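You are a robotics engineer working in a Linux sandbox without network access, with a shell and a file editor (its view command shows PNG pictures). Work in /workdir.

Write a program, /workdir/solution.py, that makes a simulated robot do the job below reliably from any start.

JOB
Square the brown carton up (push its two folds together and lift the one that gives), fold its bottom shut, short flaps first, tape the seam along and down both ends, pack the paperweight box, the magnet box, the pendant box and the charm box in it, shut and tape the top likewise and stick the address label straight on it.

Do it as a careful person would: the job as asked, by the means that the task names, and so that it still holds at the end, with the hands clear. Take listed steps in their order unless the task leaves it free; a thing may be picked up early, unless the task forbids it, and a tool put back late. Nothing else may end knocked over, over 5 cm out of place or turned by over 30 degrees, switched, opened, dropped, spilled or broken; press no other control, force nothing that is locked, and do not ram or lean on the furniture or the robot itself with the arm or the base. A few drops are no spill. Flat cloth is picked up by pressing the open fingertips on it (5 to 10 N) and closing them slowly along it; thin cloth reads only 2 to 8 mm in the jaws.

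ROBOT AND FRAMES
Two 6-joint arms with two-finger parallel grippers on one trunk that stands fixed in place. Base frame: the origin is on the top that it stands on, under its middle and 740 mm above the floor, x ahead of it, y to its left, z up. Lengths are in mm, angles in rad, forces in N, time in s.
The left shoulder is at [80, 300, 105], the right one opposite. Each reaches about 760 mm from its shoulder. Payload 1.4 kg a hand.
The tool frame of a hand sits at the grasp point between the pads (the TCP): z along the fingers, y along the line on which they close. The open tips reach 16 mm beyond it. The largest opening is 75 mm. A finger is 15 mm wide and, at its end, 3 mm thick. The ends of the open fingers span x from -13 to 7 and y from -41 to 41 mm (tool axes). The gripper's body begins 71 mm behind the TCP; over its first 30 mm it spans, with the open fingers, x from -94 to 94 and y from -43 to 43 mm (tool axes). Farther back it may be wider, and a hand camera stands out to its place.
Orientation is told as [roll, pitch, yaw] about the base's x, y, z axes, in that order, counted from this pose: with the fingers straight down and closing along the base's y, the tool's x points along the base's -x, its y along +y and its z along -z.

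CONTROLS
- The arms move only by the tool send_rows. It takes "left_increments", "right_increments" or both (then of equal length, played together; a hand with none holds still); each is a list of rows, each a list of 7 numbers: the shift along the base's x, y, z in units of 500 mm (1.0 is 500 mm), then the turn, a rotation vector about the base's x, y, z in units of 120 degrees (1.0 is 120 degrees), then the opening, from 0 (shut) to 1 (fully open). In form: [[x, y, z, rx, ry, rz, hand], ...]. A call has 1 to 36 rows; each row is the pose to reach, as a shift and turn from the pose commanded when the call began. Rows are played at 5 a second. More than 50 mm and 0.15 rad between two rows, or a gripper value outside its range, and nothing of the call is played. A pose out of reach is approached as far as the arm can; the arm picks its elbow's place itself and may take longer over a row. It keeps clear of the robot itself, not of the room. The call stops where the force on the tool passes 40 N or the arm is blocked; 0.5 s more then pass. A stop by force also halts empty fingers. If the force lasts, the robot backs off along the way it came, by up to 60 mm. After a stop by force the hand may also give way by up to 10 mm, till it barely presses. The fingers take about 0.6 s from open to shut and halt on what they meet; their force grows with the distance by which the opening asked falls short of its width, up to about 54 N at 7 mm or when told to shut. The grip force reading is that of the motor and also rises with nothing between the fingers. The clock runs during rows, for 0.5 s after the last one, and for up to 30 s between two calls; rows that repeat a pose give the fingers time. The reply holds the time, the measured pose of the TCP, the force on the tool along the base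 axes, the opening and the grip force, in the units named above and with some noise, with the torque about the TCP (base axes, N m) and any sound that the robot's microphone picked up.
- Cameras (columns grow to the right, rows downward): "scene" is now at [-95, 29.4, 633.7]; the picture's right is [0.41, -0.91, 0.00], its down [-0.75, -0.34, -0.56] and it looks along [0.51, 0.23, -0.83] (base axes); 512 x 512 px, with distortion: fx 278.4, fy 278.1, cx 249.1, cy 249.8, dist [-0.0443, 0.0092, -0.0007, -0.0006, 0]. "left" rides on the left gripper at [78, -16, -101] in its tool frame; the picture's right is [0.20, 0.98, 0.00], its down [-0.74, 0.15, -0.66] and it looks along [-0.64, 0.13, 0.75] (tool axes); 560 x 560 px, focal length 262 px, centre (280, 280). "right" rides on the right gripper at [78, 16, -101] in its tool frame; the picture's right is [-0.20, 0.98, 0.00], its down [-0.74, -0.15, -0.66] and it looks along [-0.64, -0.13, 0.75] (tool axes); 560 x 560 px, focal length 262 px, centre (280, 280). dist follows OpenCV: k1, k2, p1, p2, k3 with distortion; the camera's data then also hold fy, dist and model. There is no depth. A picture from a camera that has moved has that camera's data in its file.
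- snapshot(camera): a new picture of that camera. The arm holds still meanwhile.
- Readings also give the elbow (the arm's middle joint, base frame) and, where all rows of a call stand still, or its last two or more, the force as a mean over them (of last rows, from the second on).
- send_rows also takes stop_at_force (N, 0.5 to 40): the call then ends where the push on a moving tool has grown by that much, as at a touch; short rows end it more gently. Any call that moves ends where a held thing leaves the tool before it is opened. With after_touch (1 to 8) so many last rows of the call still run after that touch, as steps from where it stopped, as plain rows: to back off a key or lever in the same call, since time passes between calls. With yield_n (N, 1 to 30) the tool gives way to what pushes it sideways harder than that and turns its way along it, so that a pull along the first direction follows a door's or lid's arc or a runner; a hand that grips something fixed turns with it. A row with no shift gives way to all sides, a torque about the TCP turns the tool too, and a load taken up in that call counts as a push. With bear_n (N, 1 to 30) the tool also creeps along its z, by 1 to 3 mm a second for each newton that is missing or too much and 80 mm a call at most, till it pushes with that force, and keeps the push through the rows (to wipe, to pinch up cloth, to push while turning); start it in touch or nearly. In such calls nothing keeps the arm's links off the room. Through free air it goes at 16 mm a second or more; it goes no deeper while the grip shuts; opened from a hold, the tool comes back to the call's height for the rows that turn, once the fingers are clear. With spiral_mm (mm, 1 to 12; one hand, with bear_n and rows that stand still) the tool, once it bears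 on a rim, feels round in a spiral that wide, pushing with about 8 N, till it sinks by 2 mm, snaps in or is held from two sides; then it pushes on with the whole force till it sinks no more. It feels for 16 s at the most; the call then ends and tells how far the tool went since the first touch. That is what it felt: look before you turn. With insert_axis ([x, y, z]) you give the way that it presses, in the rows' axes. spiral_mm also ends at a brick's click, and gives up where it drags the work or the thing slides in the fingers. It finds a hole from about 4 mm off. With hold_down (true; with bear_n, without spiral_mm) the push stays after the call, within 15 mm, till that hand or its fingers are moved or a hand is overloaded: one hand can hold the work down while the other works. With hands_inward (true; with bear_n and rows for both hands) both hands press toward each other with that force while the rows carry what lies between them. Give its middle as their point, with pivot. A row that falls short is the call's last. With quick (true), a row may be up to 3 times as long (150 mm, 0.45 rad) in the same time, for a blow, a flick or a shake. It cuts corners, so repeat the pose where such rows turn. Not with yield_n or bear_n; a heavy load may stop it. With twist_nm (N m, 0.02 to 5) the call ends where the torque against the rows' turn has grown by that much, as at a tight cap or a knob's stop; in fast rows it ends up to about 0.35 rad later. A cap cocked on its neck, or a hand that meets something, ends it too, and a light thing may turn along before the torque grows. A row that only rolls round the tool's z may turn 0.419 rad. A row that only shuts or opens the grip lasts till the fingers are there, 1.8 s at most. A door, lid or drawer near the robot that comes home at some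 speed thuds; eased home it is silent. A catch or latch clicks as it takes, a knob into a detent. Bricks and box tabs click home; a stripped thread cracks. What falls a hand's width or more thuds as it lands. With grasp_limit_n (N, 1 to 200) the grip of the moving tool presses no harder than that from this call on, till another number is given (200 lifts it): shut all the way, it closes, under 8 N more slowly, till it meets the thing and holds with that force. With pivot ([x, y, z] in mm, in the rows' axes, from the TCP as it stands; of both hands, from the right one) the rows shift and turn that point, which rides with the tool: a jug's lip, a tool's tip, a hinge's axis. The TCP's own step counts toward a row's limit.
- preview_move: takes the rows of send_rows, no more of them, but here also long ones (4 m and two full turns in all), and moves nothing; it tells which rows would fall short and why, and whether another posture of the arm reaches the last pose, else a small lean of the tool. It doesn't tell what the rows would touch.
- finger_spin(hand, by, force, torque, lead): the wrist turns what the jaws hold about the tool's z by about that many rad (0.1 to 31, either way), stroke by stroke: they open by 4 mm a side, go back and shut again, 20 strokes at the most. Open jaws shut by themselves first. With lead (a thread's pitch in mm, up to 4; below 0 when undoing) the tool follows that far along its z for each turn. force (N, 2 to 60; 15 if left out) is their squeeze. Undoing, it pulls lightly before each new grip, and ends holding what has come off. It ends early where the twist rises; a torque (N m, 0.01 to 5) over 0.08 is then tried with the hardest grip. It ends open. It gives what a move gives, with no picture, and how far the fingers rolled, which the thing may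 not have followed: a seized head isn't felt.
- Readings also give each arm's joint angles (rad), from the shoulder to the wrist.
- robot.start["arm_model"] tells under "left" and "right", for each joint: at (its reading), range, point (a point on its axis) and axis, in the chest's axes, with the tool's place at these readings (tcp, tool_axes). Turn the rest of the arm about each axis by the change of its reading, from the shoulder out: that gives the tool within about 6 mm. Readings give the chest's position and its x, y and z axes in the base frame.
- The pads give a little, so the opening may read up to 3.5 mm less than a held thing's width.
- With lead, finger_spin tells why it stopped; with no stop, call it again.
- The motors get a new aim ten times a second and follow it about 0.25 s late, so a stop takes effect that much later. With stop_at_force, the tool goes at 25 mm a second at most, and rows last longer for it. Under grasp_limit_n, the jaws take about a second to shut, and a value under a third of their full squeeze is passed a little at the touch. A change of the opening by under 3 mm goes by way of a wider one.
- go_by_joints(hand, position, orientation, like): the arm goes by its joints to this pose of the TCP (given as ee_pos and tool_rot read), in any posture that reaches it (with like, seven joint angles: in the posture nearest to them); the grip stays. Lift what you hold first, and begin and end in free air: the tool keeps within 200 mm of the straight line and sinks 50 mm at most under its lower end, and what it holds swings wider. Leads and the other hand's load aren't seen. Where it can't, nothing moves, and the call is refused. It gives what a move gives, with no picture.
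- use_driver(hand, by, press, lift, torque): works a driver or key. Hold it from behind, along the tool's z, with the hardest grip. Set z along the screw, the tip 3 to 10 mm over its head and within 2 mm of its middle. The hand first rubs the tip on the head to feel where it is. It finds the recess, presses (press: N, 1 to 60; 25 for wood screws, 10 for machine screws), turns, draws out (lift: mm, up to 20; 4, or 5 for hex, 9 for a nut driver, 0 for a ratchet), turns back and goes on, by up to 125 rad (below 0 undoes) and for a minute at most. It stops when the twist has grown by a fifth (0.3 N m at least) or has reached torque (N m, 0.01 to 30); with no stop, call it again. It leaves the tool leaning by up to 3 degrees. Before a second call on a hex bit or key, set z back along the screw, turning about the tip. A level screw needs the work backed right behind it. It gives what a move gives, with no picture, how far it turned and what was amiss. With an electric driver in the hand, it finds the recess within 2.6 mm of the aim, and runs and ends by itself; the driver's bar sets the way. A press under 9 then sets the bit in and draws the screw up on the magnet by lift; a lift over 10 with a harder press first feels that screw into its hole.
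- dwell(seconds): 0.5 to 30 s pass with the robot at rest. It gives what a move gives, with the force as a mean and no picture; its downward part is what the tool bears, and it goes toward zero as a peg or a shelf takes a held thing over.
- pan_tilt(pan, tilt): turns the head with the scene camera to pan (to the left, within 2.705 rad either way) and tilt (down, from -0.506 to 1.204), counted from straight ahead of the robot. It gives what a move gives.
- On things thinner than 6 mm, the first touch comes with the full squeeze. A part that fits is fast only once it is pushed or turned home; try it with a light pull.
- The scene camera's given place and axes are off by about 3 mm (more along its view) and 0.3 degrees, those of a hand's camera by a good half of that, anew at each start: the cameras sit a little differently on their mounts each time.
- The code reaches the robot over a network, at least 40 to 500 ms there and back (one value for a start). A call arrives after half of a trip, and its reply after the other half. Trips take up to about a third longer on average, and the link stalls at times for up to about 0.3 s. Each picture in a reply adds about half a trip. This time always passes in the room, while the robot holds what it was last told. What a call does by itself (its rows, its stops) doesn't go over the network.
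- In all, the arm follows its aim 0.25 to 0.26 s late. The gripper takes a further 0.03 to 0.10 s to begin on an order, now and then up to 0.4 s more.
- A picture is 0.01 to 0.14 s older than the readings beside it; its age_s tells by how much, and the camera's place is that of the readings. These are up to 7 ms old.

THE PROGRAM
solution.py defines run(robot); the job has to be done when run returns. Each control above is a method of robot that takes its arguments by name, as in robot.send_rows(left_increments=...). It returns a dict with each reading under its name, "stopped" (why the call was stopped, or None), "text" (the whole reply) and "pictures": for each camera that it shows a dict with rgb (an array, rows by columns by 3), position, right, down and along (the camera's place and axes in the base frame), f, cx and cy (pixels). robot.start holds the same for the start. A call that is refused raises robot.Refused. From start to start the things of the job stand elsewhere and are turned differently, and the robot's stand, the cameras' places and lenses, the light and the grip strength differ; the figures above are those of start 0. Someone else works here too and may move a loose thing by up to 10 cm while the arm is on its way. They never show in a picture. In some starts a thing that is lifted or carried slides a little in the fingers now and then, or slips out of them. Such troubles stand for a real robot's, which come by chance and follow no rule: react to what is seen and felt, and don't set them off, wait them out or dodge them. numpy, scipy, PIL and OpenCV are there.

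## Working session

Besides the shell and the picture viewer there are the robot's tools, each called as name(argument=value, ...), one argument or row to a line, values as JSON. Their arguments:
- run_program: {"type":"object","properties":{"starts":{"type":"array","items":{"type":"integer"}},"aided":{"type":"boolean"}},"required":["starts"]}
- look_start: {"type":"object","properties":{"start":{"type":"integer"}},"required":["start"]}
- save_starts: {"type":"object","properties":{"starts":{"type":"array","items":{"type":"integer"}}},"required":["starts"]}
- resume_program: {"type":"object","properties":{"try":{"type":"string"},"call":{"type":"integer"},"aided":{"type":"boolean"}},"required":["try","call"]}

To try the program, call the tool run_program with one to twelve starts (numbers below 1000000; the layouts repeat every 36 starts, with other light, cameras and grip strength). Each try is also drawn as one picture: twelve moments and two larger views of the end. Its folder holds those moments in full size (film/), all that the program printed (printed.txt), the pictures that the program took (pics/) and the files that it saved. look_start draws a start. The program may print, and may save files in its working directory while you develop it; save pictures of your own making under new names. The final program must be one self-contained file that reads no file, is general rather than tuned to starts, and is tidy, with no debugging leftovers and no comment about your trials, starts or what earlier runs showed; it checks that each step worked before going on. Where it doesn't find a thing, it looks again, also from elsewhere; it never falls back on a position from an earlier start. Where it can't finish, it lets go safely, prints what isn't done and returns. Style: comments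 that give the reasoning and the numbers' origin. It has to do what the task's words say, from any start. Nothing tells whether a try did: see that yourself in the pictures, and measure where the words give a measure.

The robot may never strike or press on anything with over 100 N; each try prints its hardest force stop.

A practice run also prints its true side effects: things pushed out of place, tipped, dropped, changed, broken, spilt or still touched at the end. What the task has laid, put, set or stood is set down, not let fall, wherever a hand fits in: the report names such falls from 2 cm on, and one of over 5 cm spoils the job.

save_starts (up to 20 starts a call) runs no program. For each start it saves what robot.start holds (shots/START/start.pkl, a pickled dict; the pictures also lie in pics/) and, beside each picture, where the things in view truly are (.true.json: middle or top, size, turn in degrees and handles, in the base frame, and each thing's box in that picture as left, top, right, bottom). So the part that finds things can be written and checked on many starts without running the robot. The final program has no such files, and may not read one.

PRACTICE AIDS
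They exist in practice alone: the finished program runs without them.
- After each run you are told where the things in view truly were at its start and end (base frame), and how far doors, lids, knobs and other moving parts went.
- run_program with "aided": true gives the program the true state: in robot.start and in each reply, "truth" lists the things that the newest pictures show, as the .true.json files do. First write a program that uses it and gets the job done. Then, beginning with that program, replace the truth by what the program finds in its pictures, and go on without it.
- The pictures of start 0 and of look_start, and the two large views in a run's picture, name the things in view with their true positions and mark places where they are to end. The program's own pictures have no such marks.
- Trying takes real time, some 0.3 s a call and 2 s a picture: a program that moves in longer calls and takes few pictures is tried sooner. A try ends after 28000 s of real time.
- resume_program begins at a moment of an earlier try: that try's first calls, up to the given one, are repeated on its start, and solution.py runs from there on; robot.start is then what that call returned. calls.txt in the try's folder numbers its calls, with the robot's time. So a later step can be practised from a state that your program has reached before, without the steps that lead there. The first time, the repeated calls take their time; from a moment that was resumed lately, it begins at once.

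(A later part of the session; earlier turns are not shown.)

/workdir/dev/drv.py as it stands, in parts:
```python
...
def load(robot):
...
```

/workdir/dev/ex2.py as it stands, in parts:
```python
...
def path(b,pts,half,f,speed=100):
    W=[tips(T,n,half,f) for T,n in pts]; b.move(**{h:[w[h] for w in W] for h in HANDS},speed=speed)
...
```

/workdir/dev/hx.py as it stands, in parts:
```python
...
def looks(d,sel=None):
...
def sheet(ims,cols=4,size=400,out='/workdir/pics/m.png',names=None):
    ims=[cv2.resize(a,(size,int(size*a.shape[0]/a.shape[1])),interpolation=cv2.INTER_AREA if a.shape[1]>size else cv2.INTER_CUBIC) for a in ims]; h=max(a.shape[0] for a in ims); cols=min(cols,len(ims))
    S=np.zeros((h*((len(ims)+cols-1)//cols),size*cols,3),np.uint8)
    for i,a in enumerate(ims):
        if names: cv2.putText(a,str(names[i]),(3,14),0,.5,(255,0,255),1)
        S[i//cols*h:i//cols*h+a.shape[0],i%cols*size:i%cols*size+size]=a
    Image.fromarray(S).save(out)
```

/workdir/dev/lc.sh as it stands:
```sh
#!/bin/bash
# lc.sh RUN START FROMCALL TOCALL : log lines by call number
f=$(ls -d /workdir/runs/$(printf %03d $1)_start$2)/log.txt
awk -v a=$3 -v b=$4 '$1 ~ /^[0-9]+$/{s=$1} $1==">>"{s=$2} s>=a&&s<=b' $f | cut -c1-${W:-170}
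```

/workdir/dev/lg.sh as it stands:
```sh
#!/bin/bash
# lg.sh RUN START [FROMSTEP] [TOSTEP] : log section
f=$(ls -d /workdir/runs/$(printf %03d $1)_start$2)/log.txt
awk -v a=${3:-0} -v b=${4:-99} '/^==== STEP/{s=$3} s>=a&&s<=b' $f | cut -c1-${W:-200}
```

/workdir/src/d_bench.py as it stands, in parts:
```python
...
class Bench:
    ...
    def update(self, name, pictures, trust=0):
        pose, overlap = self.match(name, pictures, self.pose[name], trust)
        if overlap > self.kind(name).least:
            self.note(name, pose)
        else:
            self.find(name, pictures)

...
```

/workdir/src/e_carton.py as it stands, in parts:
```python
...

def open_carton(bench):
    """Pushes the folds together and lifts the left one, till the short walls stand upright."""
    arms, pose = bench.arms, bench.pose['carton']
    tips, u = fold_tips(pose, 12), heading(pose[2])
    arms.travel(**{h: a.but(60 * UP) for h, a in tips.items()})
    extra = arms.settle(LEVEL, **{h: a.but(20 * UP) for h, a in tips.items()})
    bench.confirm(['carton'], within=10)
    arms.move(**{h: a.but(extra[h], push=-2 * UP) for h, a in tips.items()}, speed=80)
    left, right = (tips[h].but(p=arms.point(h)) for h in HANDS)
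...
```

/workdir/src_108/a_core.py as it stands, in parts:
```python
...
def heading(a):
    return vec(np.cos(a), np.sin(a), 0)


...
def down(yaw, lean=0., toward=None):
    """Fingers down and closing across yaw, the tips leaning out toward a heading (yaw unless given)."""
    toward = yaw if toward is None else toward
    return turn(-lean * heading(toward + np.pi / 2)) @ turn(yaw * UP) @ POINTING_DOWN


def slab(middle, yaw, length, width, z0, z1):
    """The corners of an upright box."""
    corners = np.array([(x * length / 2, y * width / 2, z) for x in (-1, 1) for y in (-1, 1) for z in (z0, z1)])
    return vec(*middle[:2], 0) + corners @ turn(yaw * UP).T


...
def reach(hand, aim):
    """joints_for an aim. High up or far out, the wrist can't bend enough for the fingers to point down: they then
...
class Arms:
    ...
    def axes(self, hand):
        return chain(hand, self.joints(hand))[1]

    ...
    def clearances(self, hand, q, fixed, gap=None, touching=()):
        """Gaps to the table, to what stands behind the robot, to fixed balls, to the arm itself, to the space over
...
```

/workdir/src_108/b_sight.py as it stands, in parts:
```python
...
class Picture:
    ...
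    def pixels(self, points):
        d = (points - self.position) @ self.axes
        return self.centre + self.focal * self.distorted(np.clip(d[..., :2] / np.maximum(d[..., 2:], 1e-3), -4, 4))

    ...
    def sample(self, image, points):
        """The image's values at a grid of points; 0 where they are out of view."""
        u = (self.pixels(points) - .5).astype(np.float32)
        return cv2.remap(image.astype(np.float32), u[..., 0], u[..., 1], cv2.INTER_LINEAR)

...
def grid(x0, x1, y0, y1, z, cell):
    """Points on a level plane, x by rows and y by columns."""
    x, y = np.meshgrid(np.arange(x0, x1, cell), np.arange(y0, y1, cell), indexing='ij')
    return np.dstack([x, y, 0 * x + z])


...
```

```bash
cd /workdir && for d in runs/108_* runs/105_*; do echo $d; grep -E "open_carton:(119|128|143|145|148|152) " $d/log.txt | cut -c1-140 | sed -e 's/open_carton//' | tail -n +3; done | cut -d' ' -f3- | cut -c1-120 | head -130
```

```text
runs/108_start1103
:143 L [281 307  4] off[-3 -4 2] 1d F[-1 6 0] g5 R [278 -36 -1] off[-0 1 1] 0d F[1 -8 6] g0
:145 L [279 306 25] off[-5 -6 -1] 2d F[-0 8 -1] g5 R [278 -36 -1] off[-0 2 1] 0d F[1 -9 4] g0
:145 L [276 303 28] off[-8 -9 1] 3d F[-2 13 2] g5 R [278 -35 -1] off[-0 3 2] 1d F[-1 -14  4] g0
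:148 L [275 285 76] off[-9 -8 1] 3d F[1 12 4] g6 R [281 -33  2] off[3 5 4] 1d F[1 -11 -1] g0
:152 L [281 169 146] off[-4 -3 1] 2d F[2 3 2] g6 R [281 -29  5] off[3 8 8] 3d F[2 -2 -4] g0
runs/108_start1140
:143 L [280 309  3] off[-2 -3 1] 1d F[-1 5 0] g6 R [283 -37 -2] off[-0 1 0] 1d F[0 -8 8] g0
:145 L [276 307 23] off[-6 -5 -3] 2d F[0 8 -2] g5 R [283 -36 -2] off[-0 2 1] 0d F[0 -10  5] g0
:145 L [274 305 26] off[-7 -7 -1] 3d F[-1 11 0] g5 R [284 -35 -1] off[-0 3 1] 0d F[2 -15  5] g0
:148 L [272 286 75] off[-10 -7 -1] 3d F[-0 12 3] g5 R [284 -35 -0] off[0 3 2] 1d F[0 -12 -0] g0
:152 L [284 169 145] off[-2 -3 -1] 2d F[2 4 2] g6 R [286 -30  5] off[3 8 8] 2d F[0 -1 -2] g0
runs/108_start1177
:143 L [286 307  3] off[-3 -5 2] 2d F[0 8 1] g6 R [278 -36 -1] off[-1 1 1] 0d F[0 -8 6] g0
:145 L [284 306 25] off[-5 -6 -2] 2d F[0 10 -1] g6 R [278 -36 -0] off[-0 2 1] 0d F[-1 -10  4] g0
:145 L [281 303 28] off[-8 -8 1] 3d F[1 14 1] g5 R [278 -35  0] off[-1 3 2] 0d F[1 -13  5] g0
:148 L [280 285 76] off[-9 -8 1] 4d F[-1 12 3] g6 R [278 -33  2] off[-0 4 4] 1d F[1 -12  1] g0
:152 L [286 169 145] off[-3 -3 -1] 2d F[2 3 2] g6 R [281 -29  6] off[2 8 8] 3d F[0 -1 -1] g0
runs/108_start1214
:143 L [303 306  5] off[-0 -5 2] 0d F[-2 5 -0] g6 R [300 -36 -2] off[-0 1 1] 0d F[1 -7 6] g0
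:145 L [301 305 25] off[-3 -6 -3] 1d F[1 10 -1] g5 R [301 -35 -2] off[0 2 1] 0d F[1 -10  5] g0
:145 L [299 303 28] off[-5 -9 0] 2d F[-1 12 1] g5 R [301 -34 -1] off[0 3 2] 1d F[2 -13  4] g0
:148 L [294 285 76] off[-10 -8 -1] 3d F[-1 11 2] g6 R [302 -33  0] off[1 4 4] 1d F[2 -11  1] g0
:152 L [301 169 144] off[-4 -3 -3] 2d F[3 4 2] g6 R [303 -29  4] off[3 8 7] 2d F[-1 -2 -1] g0
runs/108_start1251
:143 L [285 312  2] off[-1 -5 1] 0d F[-2 6 0] g5 R [278 -33 -2] off[-0 1 1] 0d F[0 -8 6] g0
:145 L [282 310 23] off[-3 -6 -2] 1d F[0 10 -1] g5 R [278 -32 -1] off[0 2 1] 0d F[1 -10  6] g0
:145 L [280 308 26] off[-6 -8 0] 2d F[0 12 0] g5 R [278 -31 -1] off[0 3 2] 1d F[0 -14  4] g0
:148 L [278 291 73] off[-8 -7 -2] 3d F[0 12 3] g6 R [279 -30  1] off[2 4 4] 1d F[-1 -11 -0] g0
:152 L [285 173 142] off[-2 -3 -2] 2d F[3 5 2] g6 R [280 -26  4] off[2 8 7] 2d F[0 -2 -3] g0
runs/108_start1288
:143 L [300 263  2] off[-2 -4 2] 1d F[-0 6 1] g5 R [285 -82 -1] off[0 2 1] 1d F[1 -7 5] g0
:145 L [295 262 21] off[-6 -6 -5] 2d F[1 9 -2] g5 R [285 -82 -1] off[1 2 1] 0d F[-0 -9 6] g0
:145 L [294 260 24] off[-8 -8 -2] 3d F[2 13 -1] g6 R [286 -81 -1] off[2 3 1] 1d F[-0 -14  5] g0
:148 L [293 241 74] off[-8 -8 -1] 3d F[2 10 2] g6 R [287 -80  1] off[3 3 3] 1d F[-0 -11 -1] g0
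:152 L [293 124 140] off[-5 -3 -5] 2d F[3 2 1] g6 R [288 -76  4] off[4 7 7] 2d F[2 -2 -2] g0
runs/108_start1325
:143 L [305 -78  6] off[1 -6 5] 1d F[0 7 0] g5 R [307 -422  3] off[-2 3 -1] 1d F[-2 -5 6] g0
:145 L [304 -104  54] off[-0 -32 28] 8d F[2 -0 -0] g6 R [293 -391  11] off[-17 34  7] 10d F[-0 -2 -1] g0
:148 L [296 -124  95] off[-7 -33 19] 9d F[-1 1 -3] g6 R [290 -371  31] off[-20 53 28] 17d F[2 -4 -0] g0
:152 L [302 -10 138] off[-1 -8 -8] 1d F[1 -1 -1] g6 R [305 -200  17] off[-4 15 14] 6d F[3 -2 -0] g0
runs/108_start1362
:143 L [285 333  4] off[-4 -4 2] 1d F[0 10 -1] g5 R [282 -9 -3] off[0 2 1] 0d F[0 -9 7] g0
:145 L [282 332 23] off[-6 -5 -3] 2d F[0 10 -1] g5 R [283 -8 -3] off[0 2 1] 0d F[-1 -10  5] g0
:145 L [280 329 27] off[-8 -8 0] 3d F[-0 14 -0] g5 R [283 -7 -2] off[0 3 2] 1d F[-0 -13  3] g0
:148 L [280 311 76] off[-9 -8 0] 3d F[1 11 3] g6 R [284 -7 -1] off[1 4 3] 1d F[-0 -10  1] g0
:152 L [285 195 145] off[-3 -2 -0] 2d F[3 4 2] g6 R [286 -0  6] off[3 10 11] 3d F[2 -2 -1] g0
runs/108_start1399
:143 L [280 326  4] off[-2 -5 1] 1d F[-0 6 0] g5 R [283 -18 -1] off[-0 1 1] 1d F[3 -8 5] g0
:145 L [280 325 25] off[-3 -6 -3] 2d F[1 11 -2] g5 R [283 -18 -1] off[0 2 1] 1d F[1 -11  3] g0
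:145 L [278 323 29] off[-5 -9 1] 3d F[-0 13 0] g5 R [284 -17 -0] off[1 3 2] 1d F[2 -14  3] g0
:148 L [274 304 78] off[-10 -8  1] 4d F[-0 10 3] g6 R [287 -15  3] off[4 5 5] 2d F[1 -10 -1] g0
:152 L [283 189 145] off[-3 -2 -2] 2d F[2 4 2] g6 R [286 -10  6] off[3 9 8] 3d F[1 -1 -2] g0
runs/108_start1437
:143 L [285 329  4] off[-2 -5 2] 1d F[1 8 -0] g6 R [279 -14 -2] off[-1 1 1] 0d F[1 -7 5] g0
:145 L [282 328 25] off[-4 -6 -2] 2d F[2 9 -2] g6 R [279 -14 -1] off[-1 2 1] 0d F[1 -10  5] g0
:145 L [280 325 29] off[-7 -9 2] 3d F[2 14 -0] g5 R [279 -13 -1] off[-1 3 2] 1d F[2 -14  5] g0
:148 L [277 305 78] off[-9 -10  2] 3d F[0 13 4] g6 R [280 -12  0] off[-0 3 3] 1d F[-0 -12 -1] g0
:152 L [284 191 145] off[-4 -3 -0] 2d F[2 3 1] g6 R [281 -6  6] off[2 9 9] 3d F[0 -1 -2] g0
runs/108_start1475
:143 L [284 327  4] off[-3 -4 1] 1d F[1 8 0] g6 R [282 -16 -2] off[0 1 1] 0d F[0 -9 7] g0
:145 L [282 325 25] off[-5 -5 -3] 2d F[-1 10 -1] g5 R [283 -16 -2] off[1 1 1] 0d F[-0 -8 6] g0
:145 L [279 324 28] off[-8 -7 0] 3d F[0 14 -0] g5 R [283 -15 -1] off[1 2 2] 0d F[0 -14  3] g0
:148 L [277 303 80] off[-10 -8  3] 4d F[0 12 4] g6 R [286 -13  2] off[4 4 5] 1d F[-0 -10 -1] g0
:152 L [287 189 147] off[-2 -2 -0] 2d F[3 4 2] g6 R [284 -7  7] off[2 10 10] 3d F[-0 -3 -3] g0
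runs/108_start1479
:143 L [296 103  7] off[0 -3 2] 0d F[1 8 -1] g5 R [299 -239  -3] off[-2 2 0] 1d F[0 -7 6] g0
:145 L [294 102 27] off[-2 -4 -4] 1d F[-0 8 -2] g5 R [298 -237  -2] off[-2 4 1] 1d F[-1 -9 5] g0
:145 L [293 100 31] off[-3 -5 -0] 1d F[1 12 -1] g5 R [298 -236  -2] off[-3 5 1] 1d F[0 -11  4] g0
:148 L [295 77 85] off[-1 -10  5] 3d F[0 8 0] g6 R [296 -234  -1] off[-5 7 2] 2d F[-0 -7 0] g0
:152 L [293 35 142] off[-4 -0 -7] 1d F[-2 4 -2] g6 R [297 -164  2] off[-4 7 5] 3d F[4 -2 -2] g0
runs/105_start1030
:143 L [274 -76  7] off[1 -4 4] 1d F[0 9 -1] g5 R [288 -418  -0] off[1 2 1] 0d F[0 -9 5] g0
:145 L [273 -75 24] off[-0 -3 -4] 1d F[-0 10 -2] g5 R [287 -416  -0] off[-1 4 1] 1d F[-0 -9 6] g0
:145 L [273 -76 27] off[-0 -4 -1] 1d F[-2 14 0] g5 R [286 -414  0] off[-2 6 1] 1d F[2 -11  4] g0
:148 L [276 -100  84] off[2 -10  7] 3d F[1 10 3] g6 R [286 -413  2] off[-2 7 3] 1d F[2 -11 -0] g0
:152 L [275 -11 140] off[-1 -5 -7] 1d F[1 0 2] g6 R [283 -207  4] off[-4 8 5] 3d F[2 -3 -1] g0
runs/105_start618
:143 L [278 327  6] off[-2 -4 3] 1d F[-1 7 0] g6 R [284 -16 -2] off[-1 2 1] 0d F[-2 -8 5] g0
:145 L [276 326 26] off[-5 -6 -2] 2d F[-0 10 -1] g6 R [283 -16 -1] off[-2 2 1] 0d F[-1 -10  6] g0
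:145 L [274 323 31] off[-7 -9 2] 3d F[1 14 1] g5 R [283 -15 -0] off[-2 3 2] 0d F[1 -12  5] g0
:148 L [271 303 79] off[-10 -10  2] 4d F[-0 10 2] g6 R [283 -13  2] off[-1 4 4] 1d F[2 -10 -0] g0
:152 L [283 189 147] off[-1 -3 -1] 1d F[1 4 2] g6 R [286 -10  5] off[1 8 8] 2d F[-0 -1 -1] g0
runs/105_start657
:143 L [283 327  5] off[-2 -5 3] 1d F[-0 8 0] g6 R [284 -16 -2] off[1 2 1] 0d F[1 -8 6] g0
:145 L [281 326 26] off[-4 -6 -1] 2d F[-1 8 -1] g6 R [284 -16 -2] off[1 2 1] 0d F[1 -9 3] g0
:145 L [279 324 29] off[-6 -8 1] 3d F[-1 12 0] g6 R [285 -15 -1] off[2 3 2] 1d F[2 -13  3] g0
:148 L [276 307 74] off[-9 -6 -2] 3d F[0 12 3] g6 R [286 -14  1] off[3 4 3] 1d F[1 -11  1] g0
:152 L [283 190 144] off[-4 -2 -2] 2d F[4 4 2] g6 R [284 -10  3] off[1 8 6] 2d F[1 -2 -3] g0
runs/105_start695
:143 L [282 307  5] off[-1 -5 2] 1d F[-0 7 -0] g6 R [282 -38 -0] off[0 1 1] 0d F[2 -6 6] g0
:145 L [279 305 27] off[-5 -6 -1] 2d F[1 9 -2] g6 R [283 -38  0] off[1 1 1] 0d F[0 -9 3] g0
:145 L [275 302 31] off[-8 -10  4] 3d F[-1 11 0] g5 R [284 -37  1] off[2 2 2] 1d F[1 -13  2] g0
:148 L [274 283 79] off[-10 -10  2] 4d F[-1 10 3] g6 R [287 -35  4] off[5 4 5] 2d F[1 -10 -2] g0
:152 L [283 170 145] off[-4 -2 -1] 2d F[2 4 2] g6 R [286 -30  8] off[4 8 9] 3d F[-0 -1 -2] g0
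runs/105_start732
:143 L [278 308  5] off[-6 -5 3] 1d F[-1 7 -1] g5 R [281 -35 -1] off[-0 2 1] 0d F[1 -8 7] g0
:145 L [276 307 27] off[-8 -5 -1] 2d F[0 9 -1] g5 R [281 -34 -1] off[1 2 1] 1d F[0 -11  5] g0
:145 L [274 304 31] off[-10 -8  3] 4d F[-1 12 -0] g5 R [282 -33 -0] off[1 3 2] 1d F[1 -14  5] g0
:148 L [276 284 79] off[-8 -10  3] 4d F[-1 11 5] g6 R [282 -32  0] off[1 4 2] 1d F[1 -11  1] g0
:152 L [281 170 144] off[-5 -2 -3] 2d F[2 3 2] g6 R [281 -28  5] off[0 8 6] 2d F[-1 -2 -4] g0
runs/105_start769
:143 L [297 102  3] off[-1 -3 2] 1d F[3 9 -0] g5 R [305 -240  -2] off[-2 2 -0] 1d F[1 -9 7] g0
:145 L [293 101 23] off[-6 -3 -3] 1d F[-3 9 -1] g5 R [304 -239  -2] off[-2 4 0] 1d F[2 -10  6] g0
:145 L [292 100 26] off[-7 -5 -1] 2d F[-2 12 0] g5 R [304 -238  -1] off[-3 4 1] 1d F[1 -13  5] g0
:148 L [294 79 77] off[-5 -7 2] 3d F[-2 10 2] g6 R [304 -238  -1] off[-2 5 1] 1d F[0 -12  0] g0
:152 L [294 34 139] off[-6 -1 -7] 1d F[-3 3 -2] g6 R [304 -164  3] off[-3 8 5] 3d F[3 -4 -2] g0
runs/105_start806
:143 L [281 308  3] off[-3 -4 2] 1d F[1 6 -1] g5 R [282 -35 -3] off[0 1 1] 1d F[1 -9 6] g0
:145 L [278 307 24] off[-6 -6 -2] 2d F[-0 6 -1] g5 R [284 -35 -2] off[2 2 2] 0d F[0 -9 4] g0
:145 L [276 305 26] off[-8 -8 0] 3d F[-0 12 0] g5 R [284 -34 -1] off[2 3 2] 1d F[2 -14  6] g0
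:148 L [273 286 76] off[-11 -8  1] 4d F[-1 10 1] g5 R [287 -32  1] off[5 4 4] 1d F[2 -10 -1] g0
:152 L [283 171 144] off[-4 -2 -1] 2d F[3 4 2] g6 R [287 -30  4] off[5 7 7] 2d F[-1 -2 -2] g0
runs/105_start843
:143 L [281 304  6] off[-2 -5 3] 1d F[-1 7 1] g6 R [285 -38 -3] off[0 1 1] 0d F[1 -7 6] g0
:145 L [279 304 26] off[-4 -6 -3] 2d F[0 9 -2] g6 R [285 -38 -3] off[0 2 1] 0d F[1 -9 6] g0
:145 L [277 301 29] off[-7 -8 0] 3d F[1 12 -1] g5 R [285 -37 -2] off[0 3 2] 1d F[2 -13  5] g0
:148 L [275 282 78] off[-9 -9 1] 4d F[-1 11 2] g6 R [287 -35 -0] off[2 4 4] 1d F[-0 -12 -1] g0
:152 L [286 167 146] off[-3 -3 -1] 2d F[1 3 2] g6 R [286 -32  2] off[1 7 6] 2d F[0 -2 -1] g0
runs/105_start881
:143 L [287 304  3] off[-4 -5 2] 1d F[1 8 -2] g6 R [288 -39 -0] off[-0 1 1] 0d F[1 -6 5] g0
:145 L [284 303 24] off[-6 -6 -1] 2d F[0 8 -1] g6 R [289 -38  0] off[1 2 1] 0d F[1 -10  5] g0
:145 L [283 301 27] off[-8 -8 2] 3d F[0 14 -0] g5 R [289 -38  1] off[1 3 2] 0d F[-1 -14  2] g0
:148 L [282 281 76] off[-8 -9 2] 4d F[0 8 1] g6 R [291 -37  2] off[3 4 3] 1d F[1 -8 -2] g0
:152 L [289 165 143] off[-3 -4 -1] 2d F[4 4 2] g6 R [291 -33  6] off[3 7 7] 2d F[1 -1 -1] g0
runs/105_start918
:143 L [283 332  5] off[-3 -5 2] 1d F[1 6 1] g6 R [278 -13 -2] off[-0 1 1] 1d F[1 -9 7] g0
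:145 L [281 331 26] off[-5 -6 -2] 2d F[0 10 -1] g6 R [279 -12 -2] off[1 2 2] 0d F[0 -10  6] g0
:145 L [279 329 30] off[-7 -8 1] 3d F[0 12 -1] g5 R [279 -11 -1] off[1 3 2] 0d F[0 -13  3] g0
:148 L [277 309 79] off[-9 -9 2] 4d F[1 12 5] g6 R [281 -10  1] off[3 4 5] 1d F[0 -11  0] g0
```

```bash
cd /workdir && W=170 dev/lg.sh 108 1325 2 2 | tail -25; sed -n 112,126p runs/108_start1325/calls.txt | cut -c1-200
```

```text
==== STEP 2 laying the flat carton in front
97 SEE lay_flat_carton:75 carton [ 277. -270.] [90.] ov 0.98 | true [ 277. -270.    8.] a=-90 ez=[-100.   -0.    0.] th=2 
98 159s drag:12 L [187 -135  87] off[-1 4 2] 1d F[-2 5 -3] g0
99 160s drag:12 R [366 -402  91] off[0 -1 6] 1d F[0 -1 2] g0
100 162s drag:13 L [187 -139  68] off[-1 0 3] 1d F[-0 -1 2] g0 R [367 -401  71] off[0 -0 6] 1d F[0 -1 1] g0
101 162s drag:13 L [187 -139  68] off[-2 -0 3] 1d F[-1 2 -1] g0 R [366 -400  70] off[0 0 5] 1d F[-0 -1 1] g0
104 CONFIRM carton [ 279. -270.] [90.] ov 0.96 was [ 277. -270.] [90.]
105 166s drag:16 L [185 -138  12] off[-3 2 2] 0d F[0 -3 6] g0 R [364 -399  12] off[-2 2 2] 1d F[1 -1 5] g0
106 167s drag:18 L [196 -135  13] off[-19 -5  3] 3d F[-4 0 8] g0 R [374 -394  7] off[-21 -4 -3] 4d F[-5 -2 7] g0
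107 169s drag:21 L [216 -128  12] off[-18 -3  2] 3d F[-5 3 7] g0 R [393 -389  7] off[-23 -3 -3] 5d F[-4 -2 7] g0
108 170s drag:21 L [216 -129  12] off[-17 -2  2] 3d F[-4 2 8] g0 R [393 -389  6] off[-25 -3 -4] 5d F[-6 0 7] g0
109 171s drag:22 L [214 -130  14] off[-3 -1 2] 1d F[2 -4 3] g0 R [392 -392  9] off[-1 -2 3] 1d F[4 -1 2] g0
110 172s drag:23 L [215 -128  78] off[-0 2 -7] 1d F[-1 6 -2] g0 R [394 -390  78] off[-1 -0 -7] 1d F[-2 0 -2] g0
111 SEE lay_flat_carton:75 carton [ 307. -262.] [90.] ov 0.98 | true [ 306. -262.    6.] a=-90 ez=[-100.    1.   -0.] th=2 
CHECKPOINT before step 3 squaring the carton up call 112 t 174.1 cpu 30
112 174.1 s dwell
113 174.6 s snapshot
114 178.1 s send_rows
115 179.5 s send_rows
116 180.9 s send_rows
117 181.9 s send_rows
118 182.2 s snapshot
119 183.8 s send_rows
120 185.8 s send_rows
121 187.5 s send_rows
122 189.1 s send_rows
123 190.3 s send_rows
124 191.7 s send_rows
125 194.9 s send_rows
126 196.3 s send_rows
```

```bash
cd /workdir && W=190 dev/lc.sh 108 1251 184 225; cat dev/v.py
```

```text
185 276s pick_up:12 L [174 552 112] off[3 -2 -0] 1d F[2 1 1] g60
188 SEE pick_up:13 gun [166. 537.] [-178.] ov 0.91 | true [165.0, 537.0, 29.0] -179.0 tilt 0
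189 279s pick_up:16 L [204 553 86] off[-1 -3 -1] 0d F[-2 -1 -0] g60
190 280s pick_up:17 L [207 557 65] off[1 1 3] 1d F[0 2 2] g60
191 281s pick_up:17 L [205 555 64] off[1 -0 2] 0d F[-2 -0 0] g60
193 CONFIRM gun [166. 536.] [-178.] ov 0.88 was [166. 537.] [-178.]
194 283s pick_up:19 L [206 557 17] off[2 2 5] 1d F[0 1 0] g60
195 284s pick_up:22 L [205 556 11] off[2 1 5] 1d F[0 0 2] g60
196 286s pick_up:23 L [205 556 11] off[1 1 4] 1d F[0 1 1] g22
197 287s take_gun:49 L [202 554 124] off[-4 -2 2] 1d F[-2 -2 -2] g22
  >> 198 stopped in row 3 (left hand): the held thing left the tool; the commanded pose is now the measured one
   STOP right from [  2.  -1.  81.  82. -52. -14.] to [  8.  -7.  76.  63. -54.  20.] 3 rows; now [  4.  -3.  79.  75. -52.  -1.] read [ 4. -4.  0. 79. 75. 38. -1.] F [0.6 0.5 1.8] T [0.06, 
     clear {'table': 174.0, 'behind': 176.0, 'fixed': 201.0, 'self': 96.0, 'column': 137.0, 'rim': 315.0, 'counter': 241.0, 'oven': 253.0, 'label': 800.0, 'paperweight box': 160.0, 'magnet b
FAILED tape:226 roll_tape:124 hold_shut:106 travel:476 move:305 play:346 check:27 Trouble: a move ended early (stopped in row 3 (left hand): the held thing left the tool; the commanded pose 
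While taping the bottom: a move ended early (stopped in row 3 (left hand): the held thing left the tool; the commanded pose is now the measured one).
201 291s  L [188 552 129] off[-7 -1 3] 2d F[0 -1 -1] g0
202 292s  R [333 -138 302] off[-0 0 0] 0d F[1 1 -0] g0
203 294s  L [329 423 230] off[-1 3 0] 1d F[0 0 2] g0
204 297s  R [333 -419 230] off[3 1 -0] 1d F[2 -0 3] g0
REVIEW upturned
   label [314. 691.] [4.] | [312.0, 691.0, 75.0] 94.0 tilt 0
   paperweight box [ 265. -342.] -0.0 | [264.0, -340.0, 28.0] 0.0 tilt 0
   magnet box [ 362. -344.] -9.0 | [364.0, -344.0, 28.0] -8.0 tilt 0
   pendant box [ 269. -241.] -5.0 | [269.0, -240.0, 28.0] -5.0 tilt 0
   charm box [ 371. -246.] -5.0 | [369.0, -245.0, 28.0] 3.0 tilt 0
   board [ 317. -294.] [-3.] | [316.0, -292.0, 4.0] -3.0 tilt 0
   carton [301. -38.] [15. 41. 43. 74. -3.] | [286. -24. 121.] a=-151 ez=[-17.  16. -97.] th=87 bb=44 fb=45 lb=91 rb=90
   gun [158. 573.] [-178.] | [170.0, 597.0, 46.0] -175.0 tilt 90
==== STEP 7 taping the bottom
211 308s pick_up:12 L [163 588 114] off[0 -3 2] 0d F[-1 -2 -1] g60
215 312s find:108 L [328 425 231] off[-2 5 1] 1d F[1 2 4] g60
216 313s find:108 R [332 -419 229] off[2 1 -1] 1d F[1 0 2] g0
222 SEE pick_up:13 gun [309. 587.] [-190.] ov 0.65 | true [170.0, 597.0, 46.0] -175.0 tilt 90
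223 322s pick_up:12 L [320 599 113] off[3 -4 1] 3d F[-3 -3 -2] g60
"""v.py RUN START call[,call..] [crop] : pictures of those calls with the fitted/true outlines"""
import sys; sys.path.insert(0,'/workdir/dev')
from drv import *
def get(run,start,calls):
    d=f'/workdir/runs/{int(run):03d}_start{start}'; L=looks(d,lambda m:m['n'] in calls); return L
def crop(p,parts,im,z,pad=25):
    u=p.pixels(np.vstack(parts))*z; a=np.maximum(u.min(0)-pad*z,0).astype(int); b=(u.max(0)+pad*z).astype(int); s=max(b-a); return im[a[1]:a[1]+s,a[0]:a[0]+s].copy()
if __name__=='__main__':
    run,start,calls=sys.argv[1:4]; L=get(run,start,[int(c) for c in calls.split(',')])
    ims=[p.rgb if p.camera!='scene' or len(sys.argv)>4 else p.rgb[90:400,95:405].copy() for p in L]
    sheet(ims,cols=3,size=500,names=[f'{p.n} {p.camera}' for p in L])
```

```bash
cd /workdir && grep -n -B14 -A3 "landed on the pendant" runs/108_start1140/log.txt | cut -c1-200 | head -50; grep -n "table\|counter" runs/108_start1140/log.txt | head
```

```text
258-319 534s pack_one:265 R [248 -24 225] off[1 -1 -0] 18d F[-1 -3 -5] g53
259-320 536s pack_one:266 R [234 -34 109] off[1 0 -1] 1d F[3 2 1] g53
260-321 539s pack_one:267 R [234 -15 44] off[0 -0 6] 0d F[-0 0 1] g53
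261-322 541s pack_one:269 R [234 -15 43] off[0 0 5] 0d F[1 0 2] g62
262-323 543s pack_one:272 R [249 -8 198] off[-3 0 -7] 14d F[1 1 1] g50
263-324 SEE pack_one:261 carton [280. -17.] [72. -6.  1. -0.  3.] ov 0.98 | true [281. -15.  52.] a=72 ez=[ -0.   0. 100.] th=87 bb=90 fb=90 lb=90 rb=90
264-325 547s pick_up:12 R [375 -309 254] off[3 4 -4] 1d F[-1 -0 0] g50
265-326 548s pick_up:12 R [342 -344 137] off[4 -0 3] 2d F[-1 1 -0] g74
266-329 SEE pick_up:13 pendant box [ 379. -333.] 14.0 ov 0.93 | true [382.0, -330.0, 28.0] -167.0 tilt 0
267-330 552s pick_up:16 R [369 -338 110] off[-2 -3 1] 1d F[-6 1 -2] g74
268-331 553s pick_up:17 R [375 -337  93] off[4 -2 9] 1d F[3 1 7] g74
269-332 554s pick_up:17 R [375 -335  91] off[9 -3 7] 2d F[4 -0 6] g74
270-334 CONFIRM pendant box [ 379. -331.] 14.0 ov 0.93 was [ 379. -333.] 14.0
271-335 556s pick_up:19 R [384 -338  79] off[17 -6 45] 8d F[-5 5 20] g74
272:FAILED pack:282 pack_one:262 pick_up:21 check:27 Trouble: a finger has landed on the pendant box
273:While packing the goods: a finger has landed on the pendant box.
274-336 557s  L [333 419 226] off[0 -0 -0] 0d F[0 1 1] g50
275-337 559s  R [384 -337  81] off[0 0 3] 1d F[1 0 1] g75
276-338 560s  R [378 -336 120] off[-1 -1 -5] 1d F[-3 -1 -4] g75
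```

```bash
cd /workdir && python dev/v.py 108 1251 205,206,207,208,209,210,212,213,214 full 2>&1 | tail -3; cp pics/m.png pics/m1.png; python dev/v.py 108 1140 327,328,329,333,334 full 2>&1 | tail -3
```

```text
(no output)
```

View /workdir/pics/m1.png

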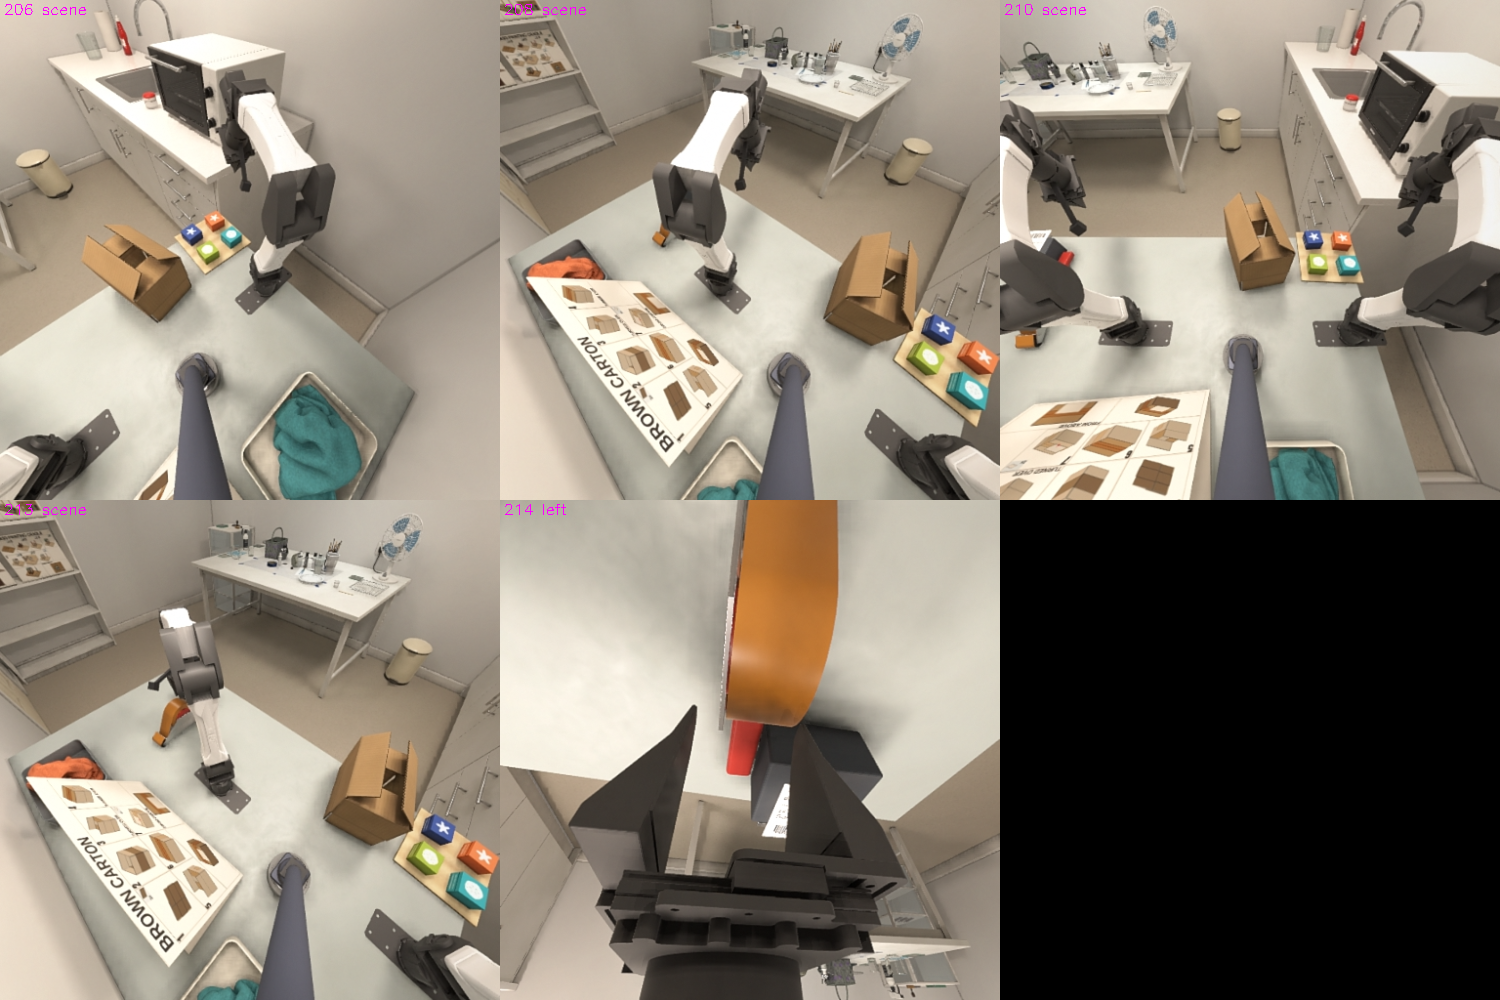

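View /workdir/pics/m.png

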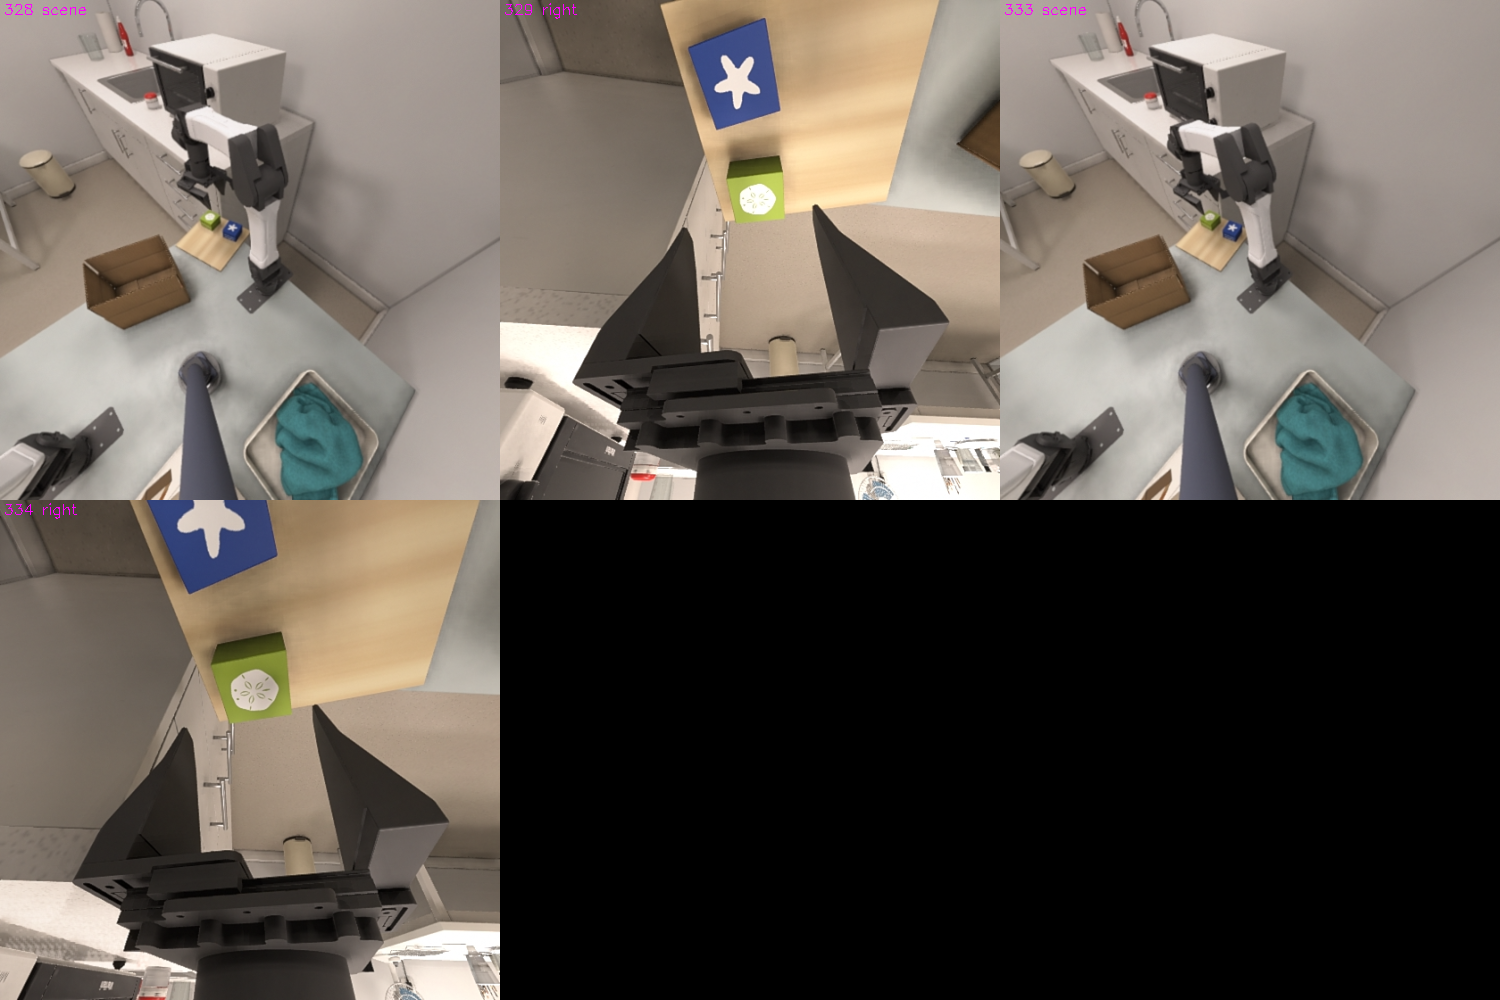

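```bash
cd /workdir && cat dev/ck.py | head -30; cat > /tmp/a.py <<'E'
import sys; sys.path.insert(0,'/workdir/dev')
from drv import *
from v import get
d='/workdir/runs/108_start1140'
for f in sorted(glob.glob(d+'/ck_*.pkl')):
    b,i,n,T,base=pickle.load(open(f,'rb'))
    if i==9: break
BASE.update(base); print(b.arms.table)
arms=b.arms
pose=vec(379,-333,14*DEG,8)
for k in range(4):
    a=pose[2]+k*np.pi/2
    aim=Aim(at(pose, z=pose[3] + 40 - GOOD_GRIP) - 8 * heading(a), down(a), 75)
    q,m=reach('right',aim)
    print(k,round(a/DEG),(q/DEG).round(),round(m,2),dict(zip(['table','behind','fixed','self','column','rim']+list(arms.blocks),arms.clearances('right',q,MAST_BALLS,75).round().tolist())))
# counter corner from the scene pictures
L=looks(d,lambda m:m['n'] in (328,329,334))
for p in L:
    im=cv2.resize(p.rgb,None,fx=2,fy=2); front,right,_=arms.table
    c=slab((front+28+312,right-28-300),0,600,600,160,160)[::2][[0,1,3,2]]
    pts=np.vstack([np.linspace(c[i],c[(i+1)%4],60) for i in range(4)])
    ok=(pts-p.position)@p.axes[:,2]>10
    for u in p.pixels(pts[ok]): cv2.circle(im,tuple((u*2).astype(int)),2,(255,0,255),-1)
    p.im=im
sheet([p.im for p in L],cols=3,size=660,names=[str(p.n) for p in L])
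E
python /tmp/a.py
```

```text
import sys; sys.path.insert(0,'/workdir/dev')
from drv import *
import dv
def ckp(run,start,step):
    for f in glob.glob(f'/workdir/runs/{run:03d}_start{start}/ck_*.pkl'):
        c=pickle.load(open(f,'rb'))
        if c[1]==step: BASE.update(c[4]); upgrade(c[0]); return c[0]
(np.int64(395), np.int64(-370), np.int64(915))
0 14 [ -4.  19.  99.  62.  -0. -18.] 0.46 {'table': 34.0, 'behind': 177.0, 'fixed': 201.0, 'self': 113.0, 'column': 221.0, 'rim': 320.0, 'counter': 19.0, 'oven': 166.0, 'label': 910.0, 'paperweight box': 16.0, 'magnet box': 67.0, 'pendant box': 2.0, 'charm box': 51.0, 'board': 26.0, 'carton': 190.0, 'gun': 719.0}
1 104 [   1.   10.  111.   59.   -0. -103.] 0.25 {'table': 34.0, 'behind': 177.0, 'fixed': 201.0, 'self': 179.0, 'column': 177.0, 'rim': 320.0, 'counter': 24.0, 'oven': 169.0, 'label': 882.0, 'paperweight box': 37.0, 'magnet box': 46.0, 'pendant box': 2.0, 'charm box': 17.0, 'board': 26.0, 'carton': 161.0, 'gun': 716.0}
2 194 [ -8.   5. 117.  58.  -0. 158.] -0.7 {'table': 34.0, 'behind': 177.0, 'fixed': 201.0, 'self': 153.0, 'column': 154.0, 'rim': 320.0, 'counter': 36.0, 'oven': 184.0, 'label': 914.0, 'paperweight box': 16.0, 'magnet box': 45.0, 'pendant box': 1.0, 'charm box': 35.0, 'board': 26.0, 'carton': 199.0, 'gun': 720.0}
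3 284 [-12.  15. 105.  60.  -0.  64.] 0.49 {'table': 34.0, 'behind': 177.0, 'fixed': 201.0, 'self': 191.0, 'column': 201.0, 'rim': 320.0, 'counter': -8.0, 'oven': 136.0, 'label': 860.0, 'paperweight box': 54.0, 'magnet box': 64.0, 'pendant box': 3.0, 'charm box': 17.0, 'board': 26.0, 'carton': 138.0, 'gun': 705.0}
```

View /workdir/pics/m.png

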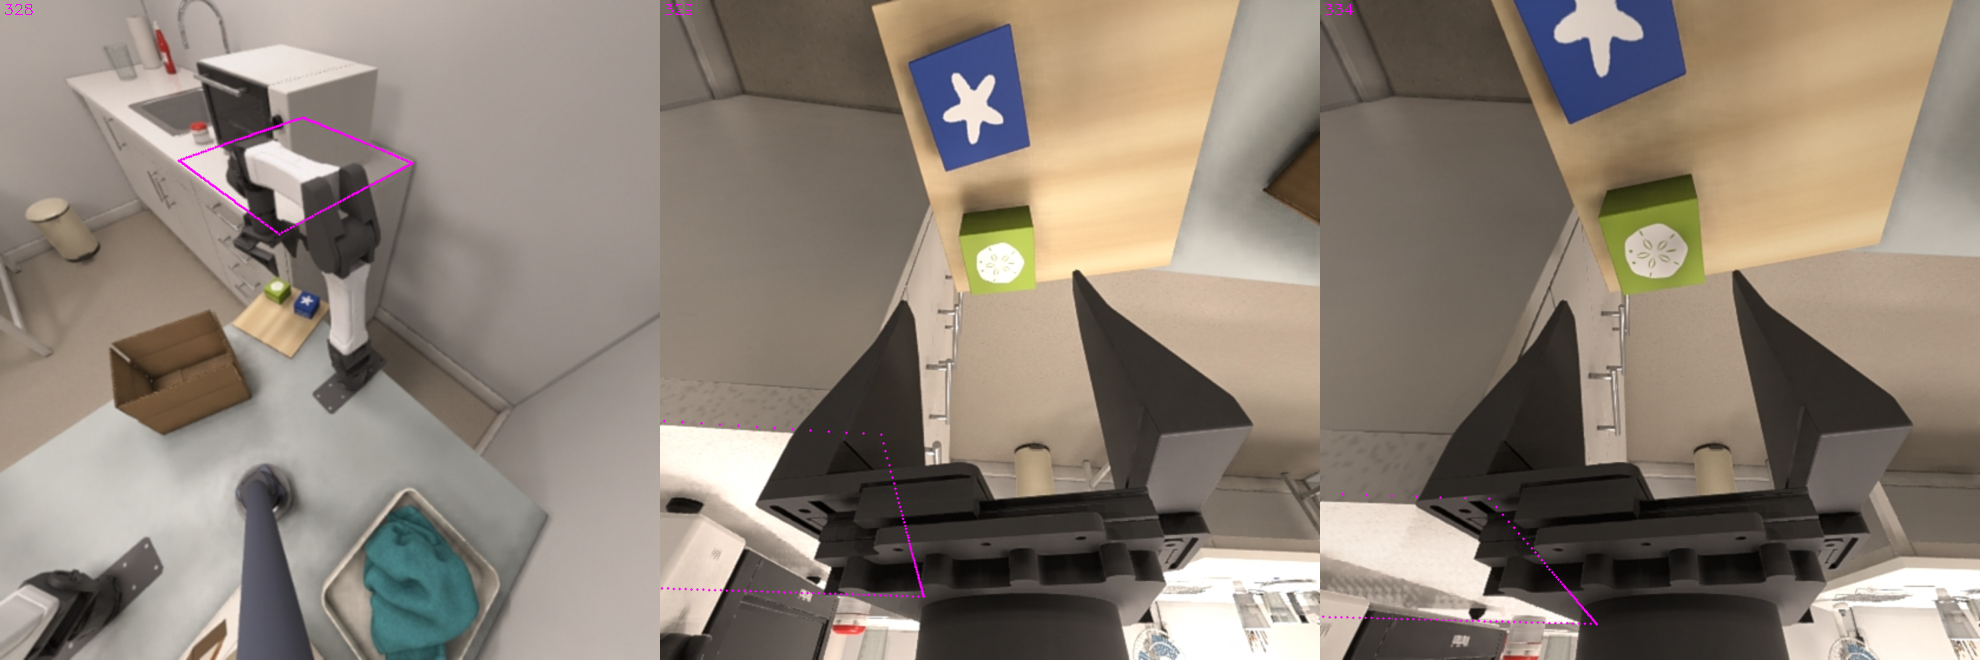

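```bash
cd /workdir && cat > /tmp/a.py <<'E'
import sys; sys.path.insert(0,'/workdir/dev')
from drv import *
ims=[];names=[]
for d in sorted(glob.glob('/workdir/runs/108_*'))+sorted(glob.glob('/workdir/runs/105_*')):
    fs=glob.glob(d+'/ck_*.pkl')
    b,i,n,T,base=pickle.load(open(fs[0],'rb'))
    front,right,_=b.arms.table
    L=looks(d,lambda m:m['n'] in (2,))
    p=L[0]
    g=grid(front-60,front+340,right-260,right+140,160,1.25)
    im=np.dstack([p.sample(p.rgb[...,c],g) for c in range(3)]).astype(np.uint8).copy()
    x0,y0=int(100/1.25),int((260-28)/1.25)
    for k in range(0,320,8):
        if k<y0: cv2.circle(im,(k,x0),1,(255,0,255),-1)
        if k>x0: cv2.circle(im,(y0,k),1,(255,0,255),-1)
    ims.append(im[::-1,::-1].copy()); names.append(f'{d[-4:]} {front} {right}')
sheet(ims,cols=6,size=320,names=names)
E
python /tmp/a.py
```

```text
Traceback (most recent call last):
  File "/tmp/a.py", line 7, in <module>
    front,right,_=b.arms.table
                  ^^^^^^^^^^^^
AttributeError: 'Arms' object has no attribute 'table'
```

View /workdir/pics/m.png

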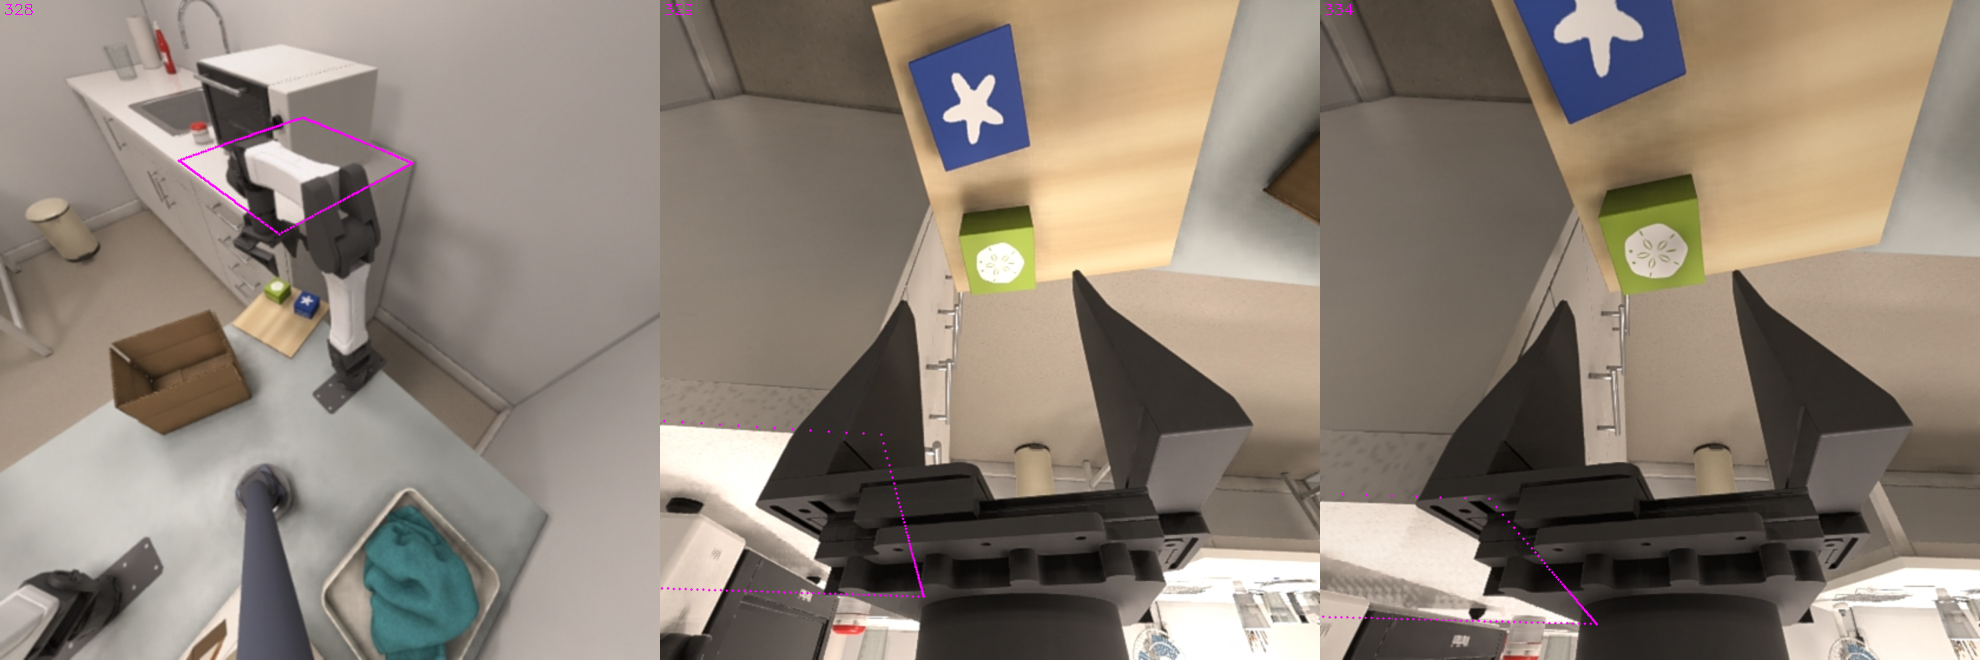

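```bash
cd /workdir && sed -i 's/    front,right,_=b.arms.table/    upgrade(b); front,right,_=b.arms.table/' /tmp/a.py && python /tmp/a.py
```

```text
(no output)
```

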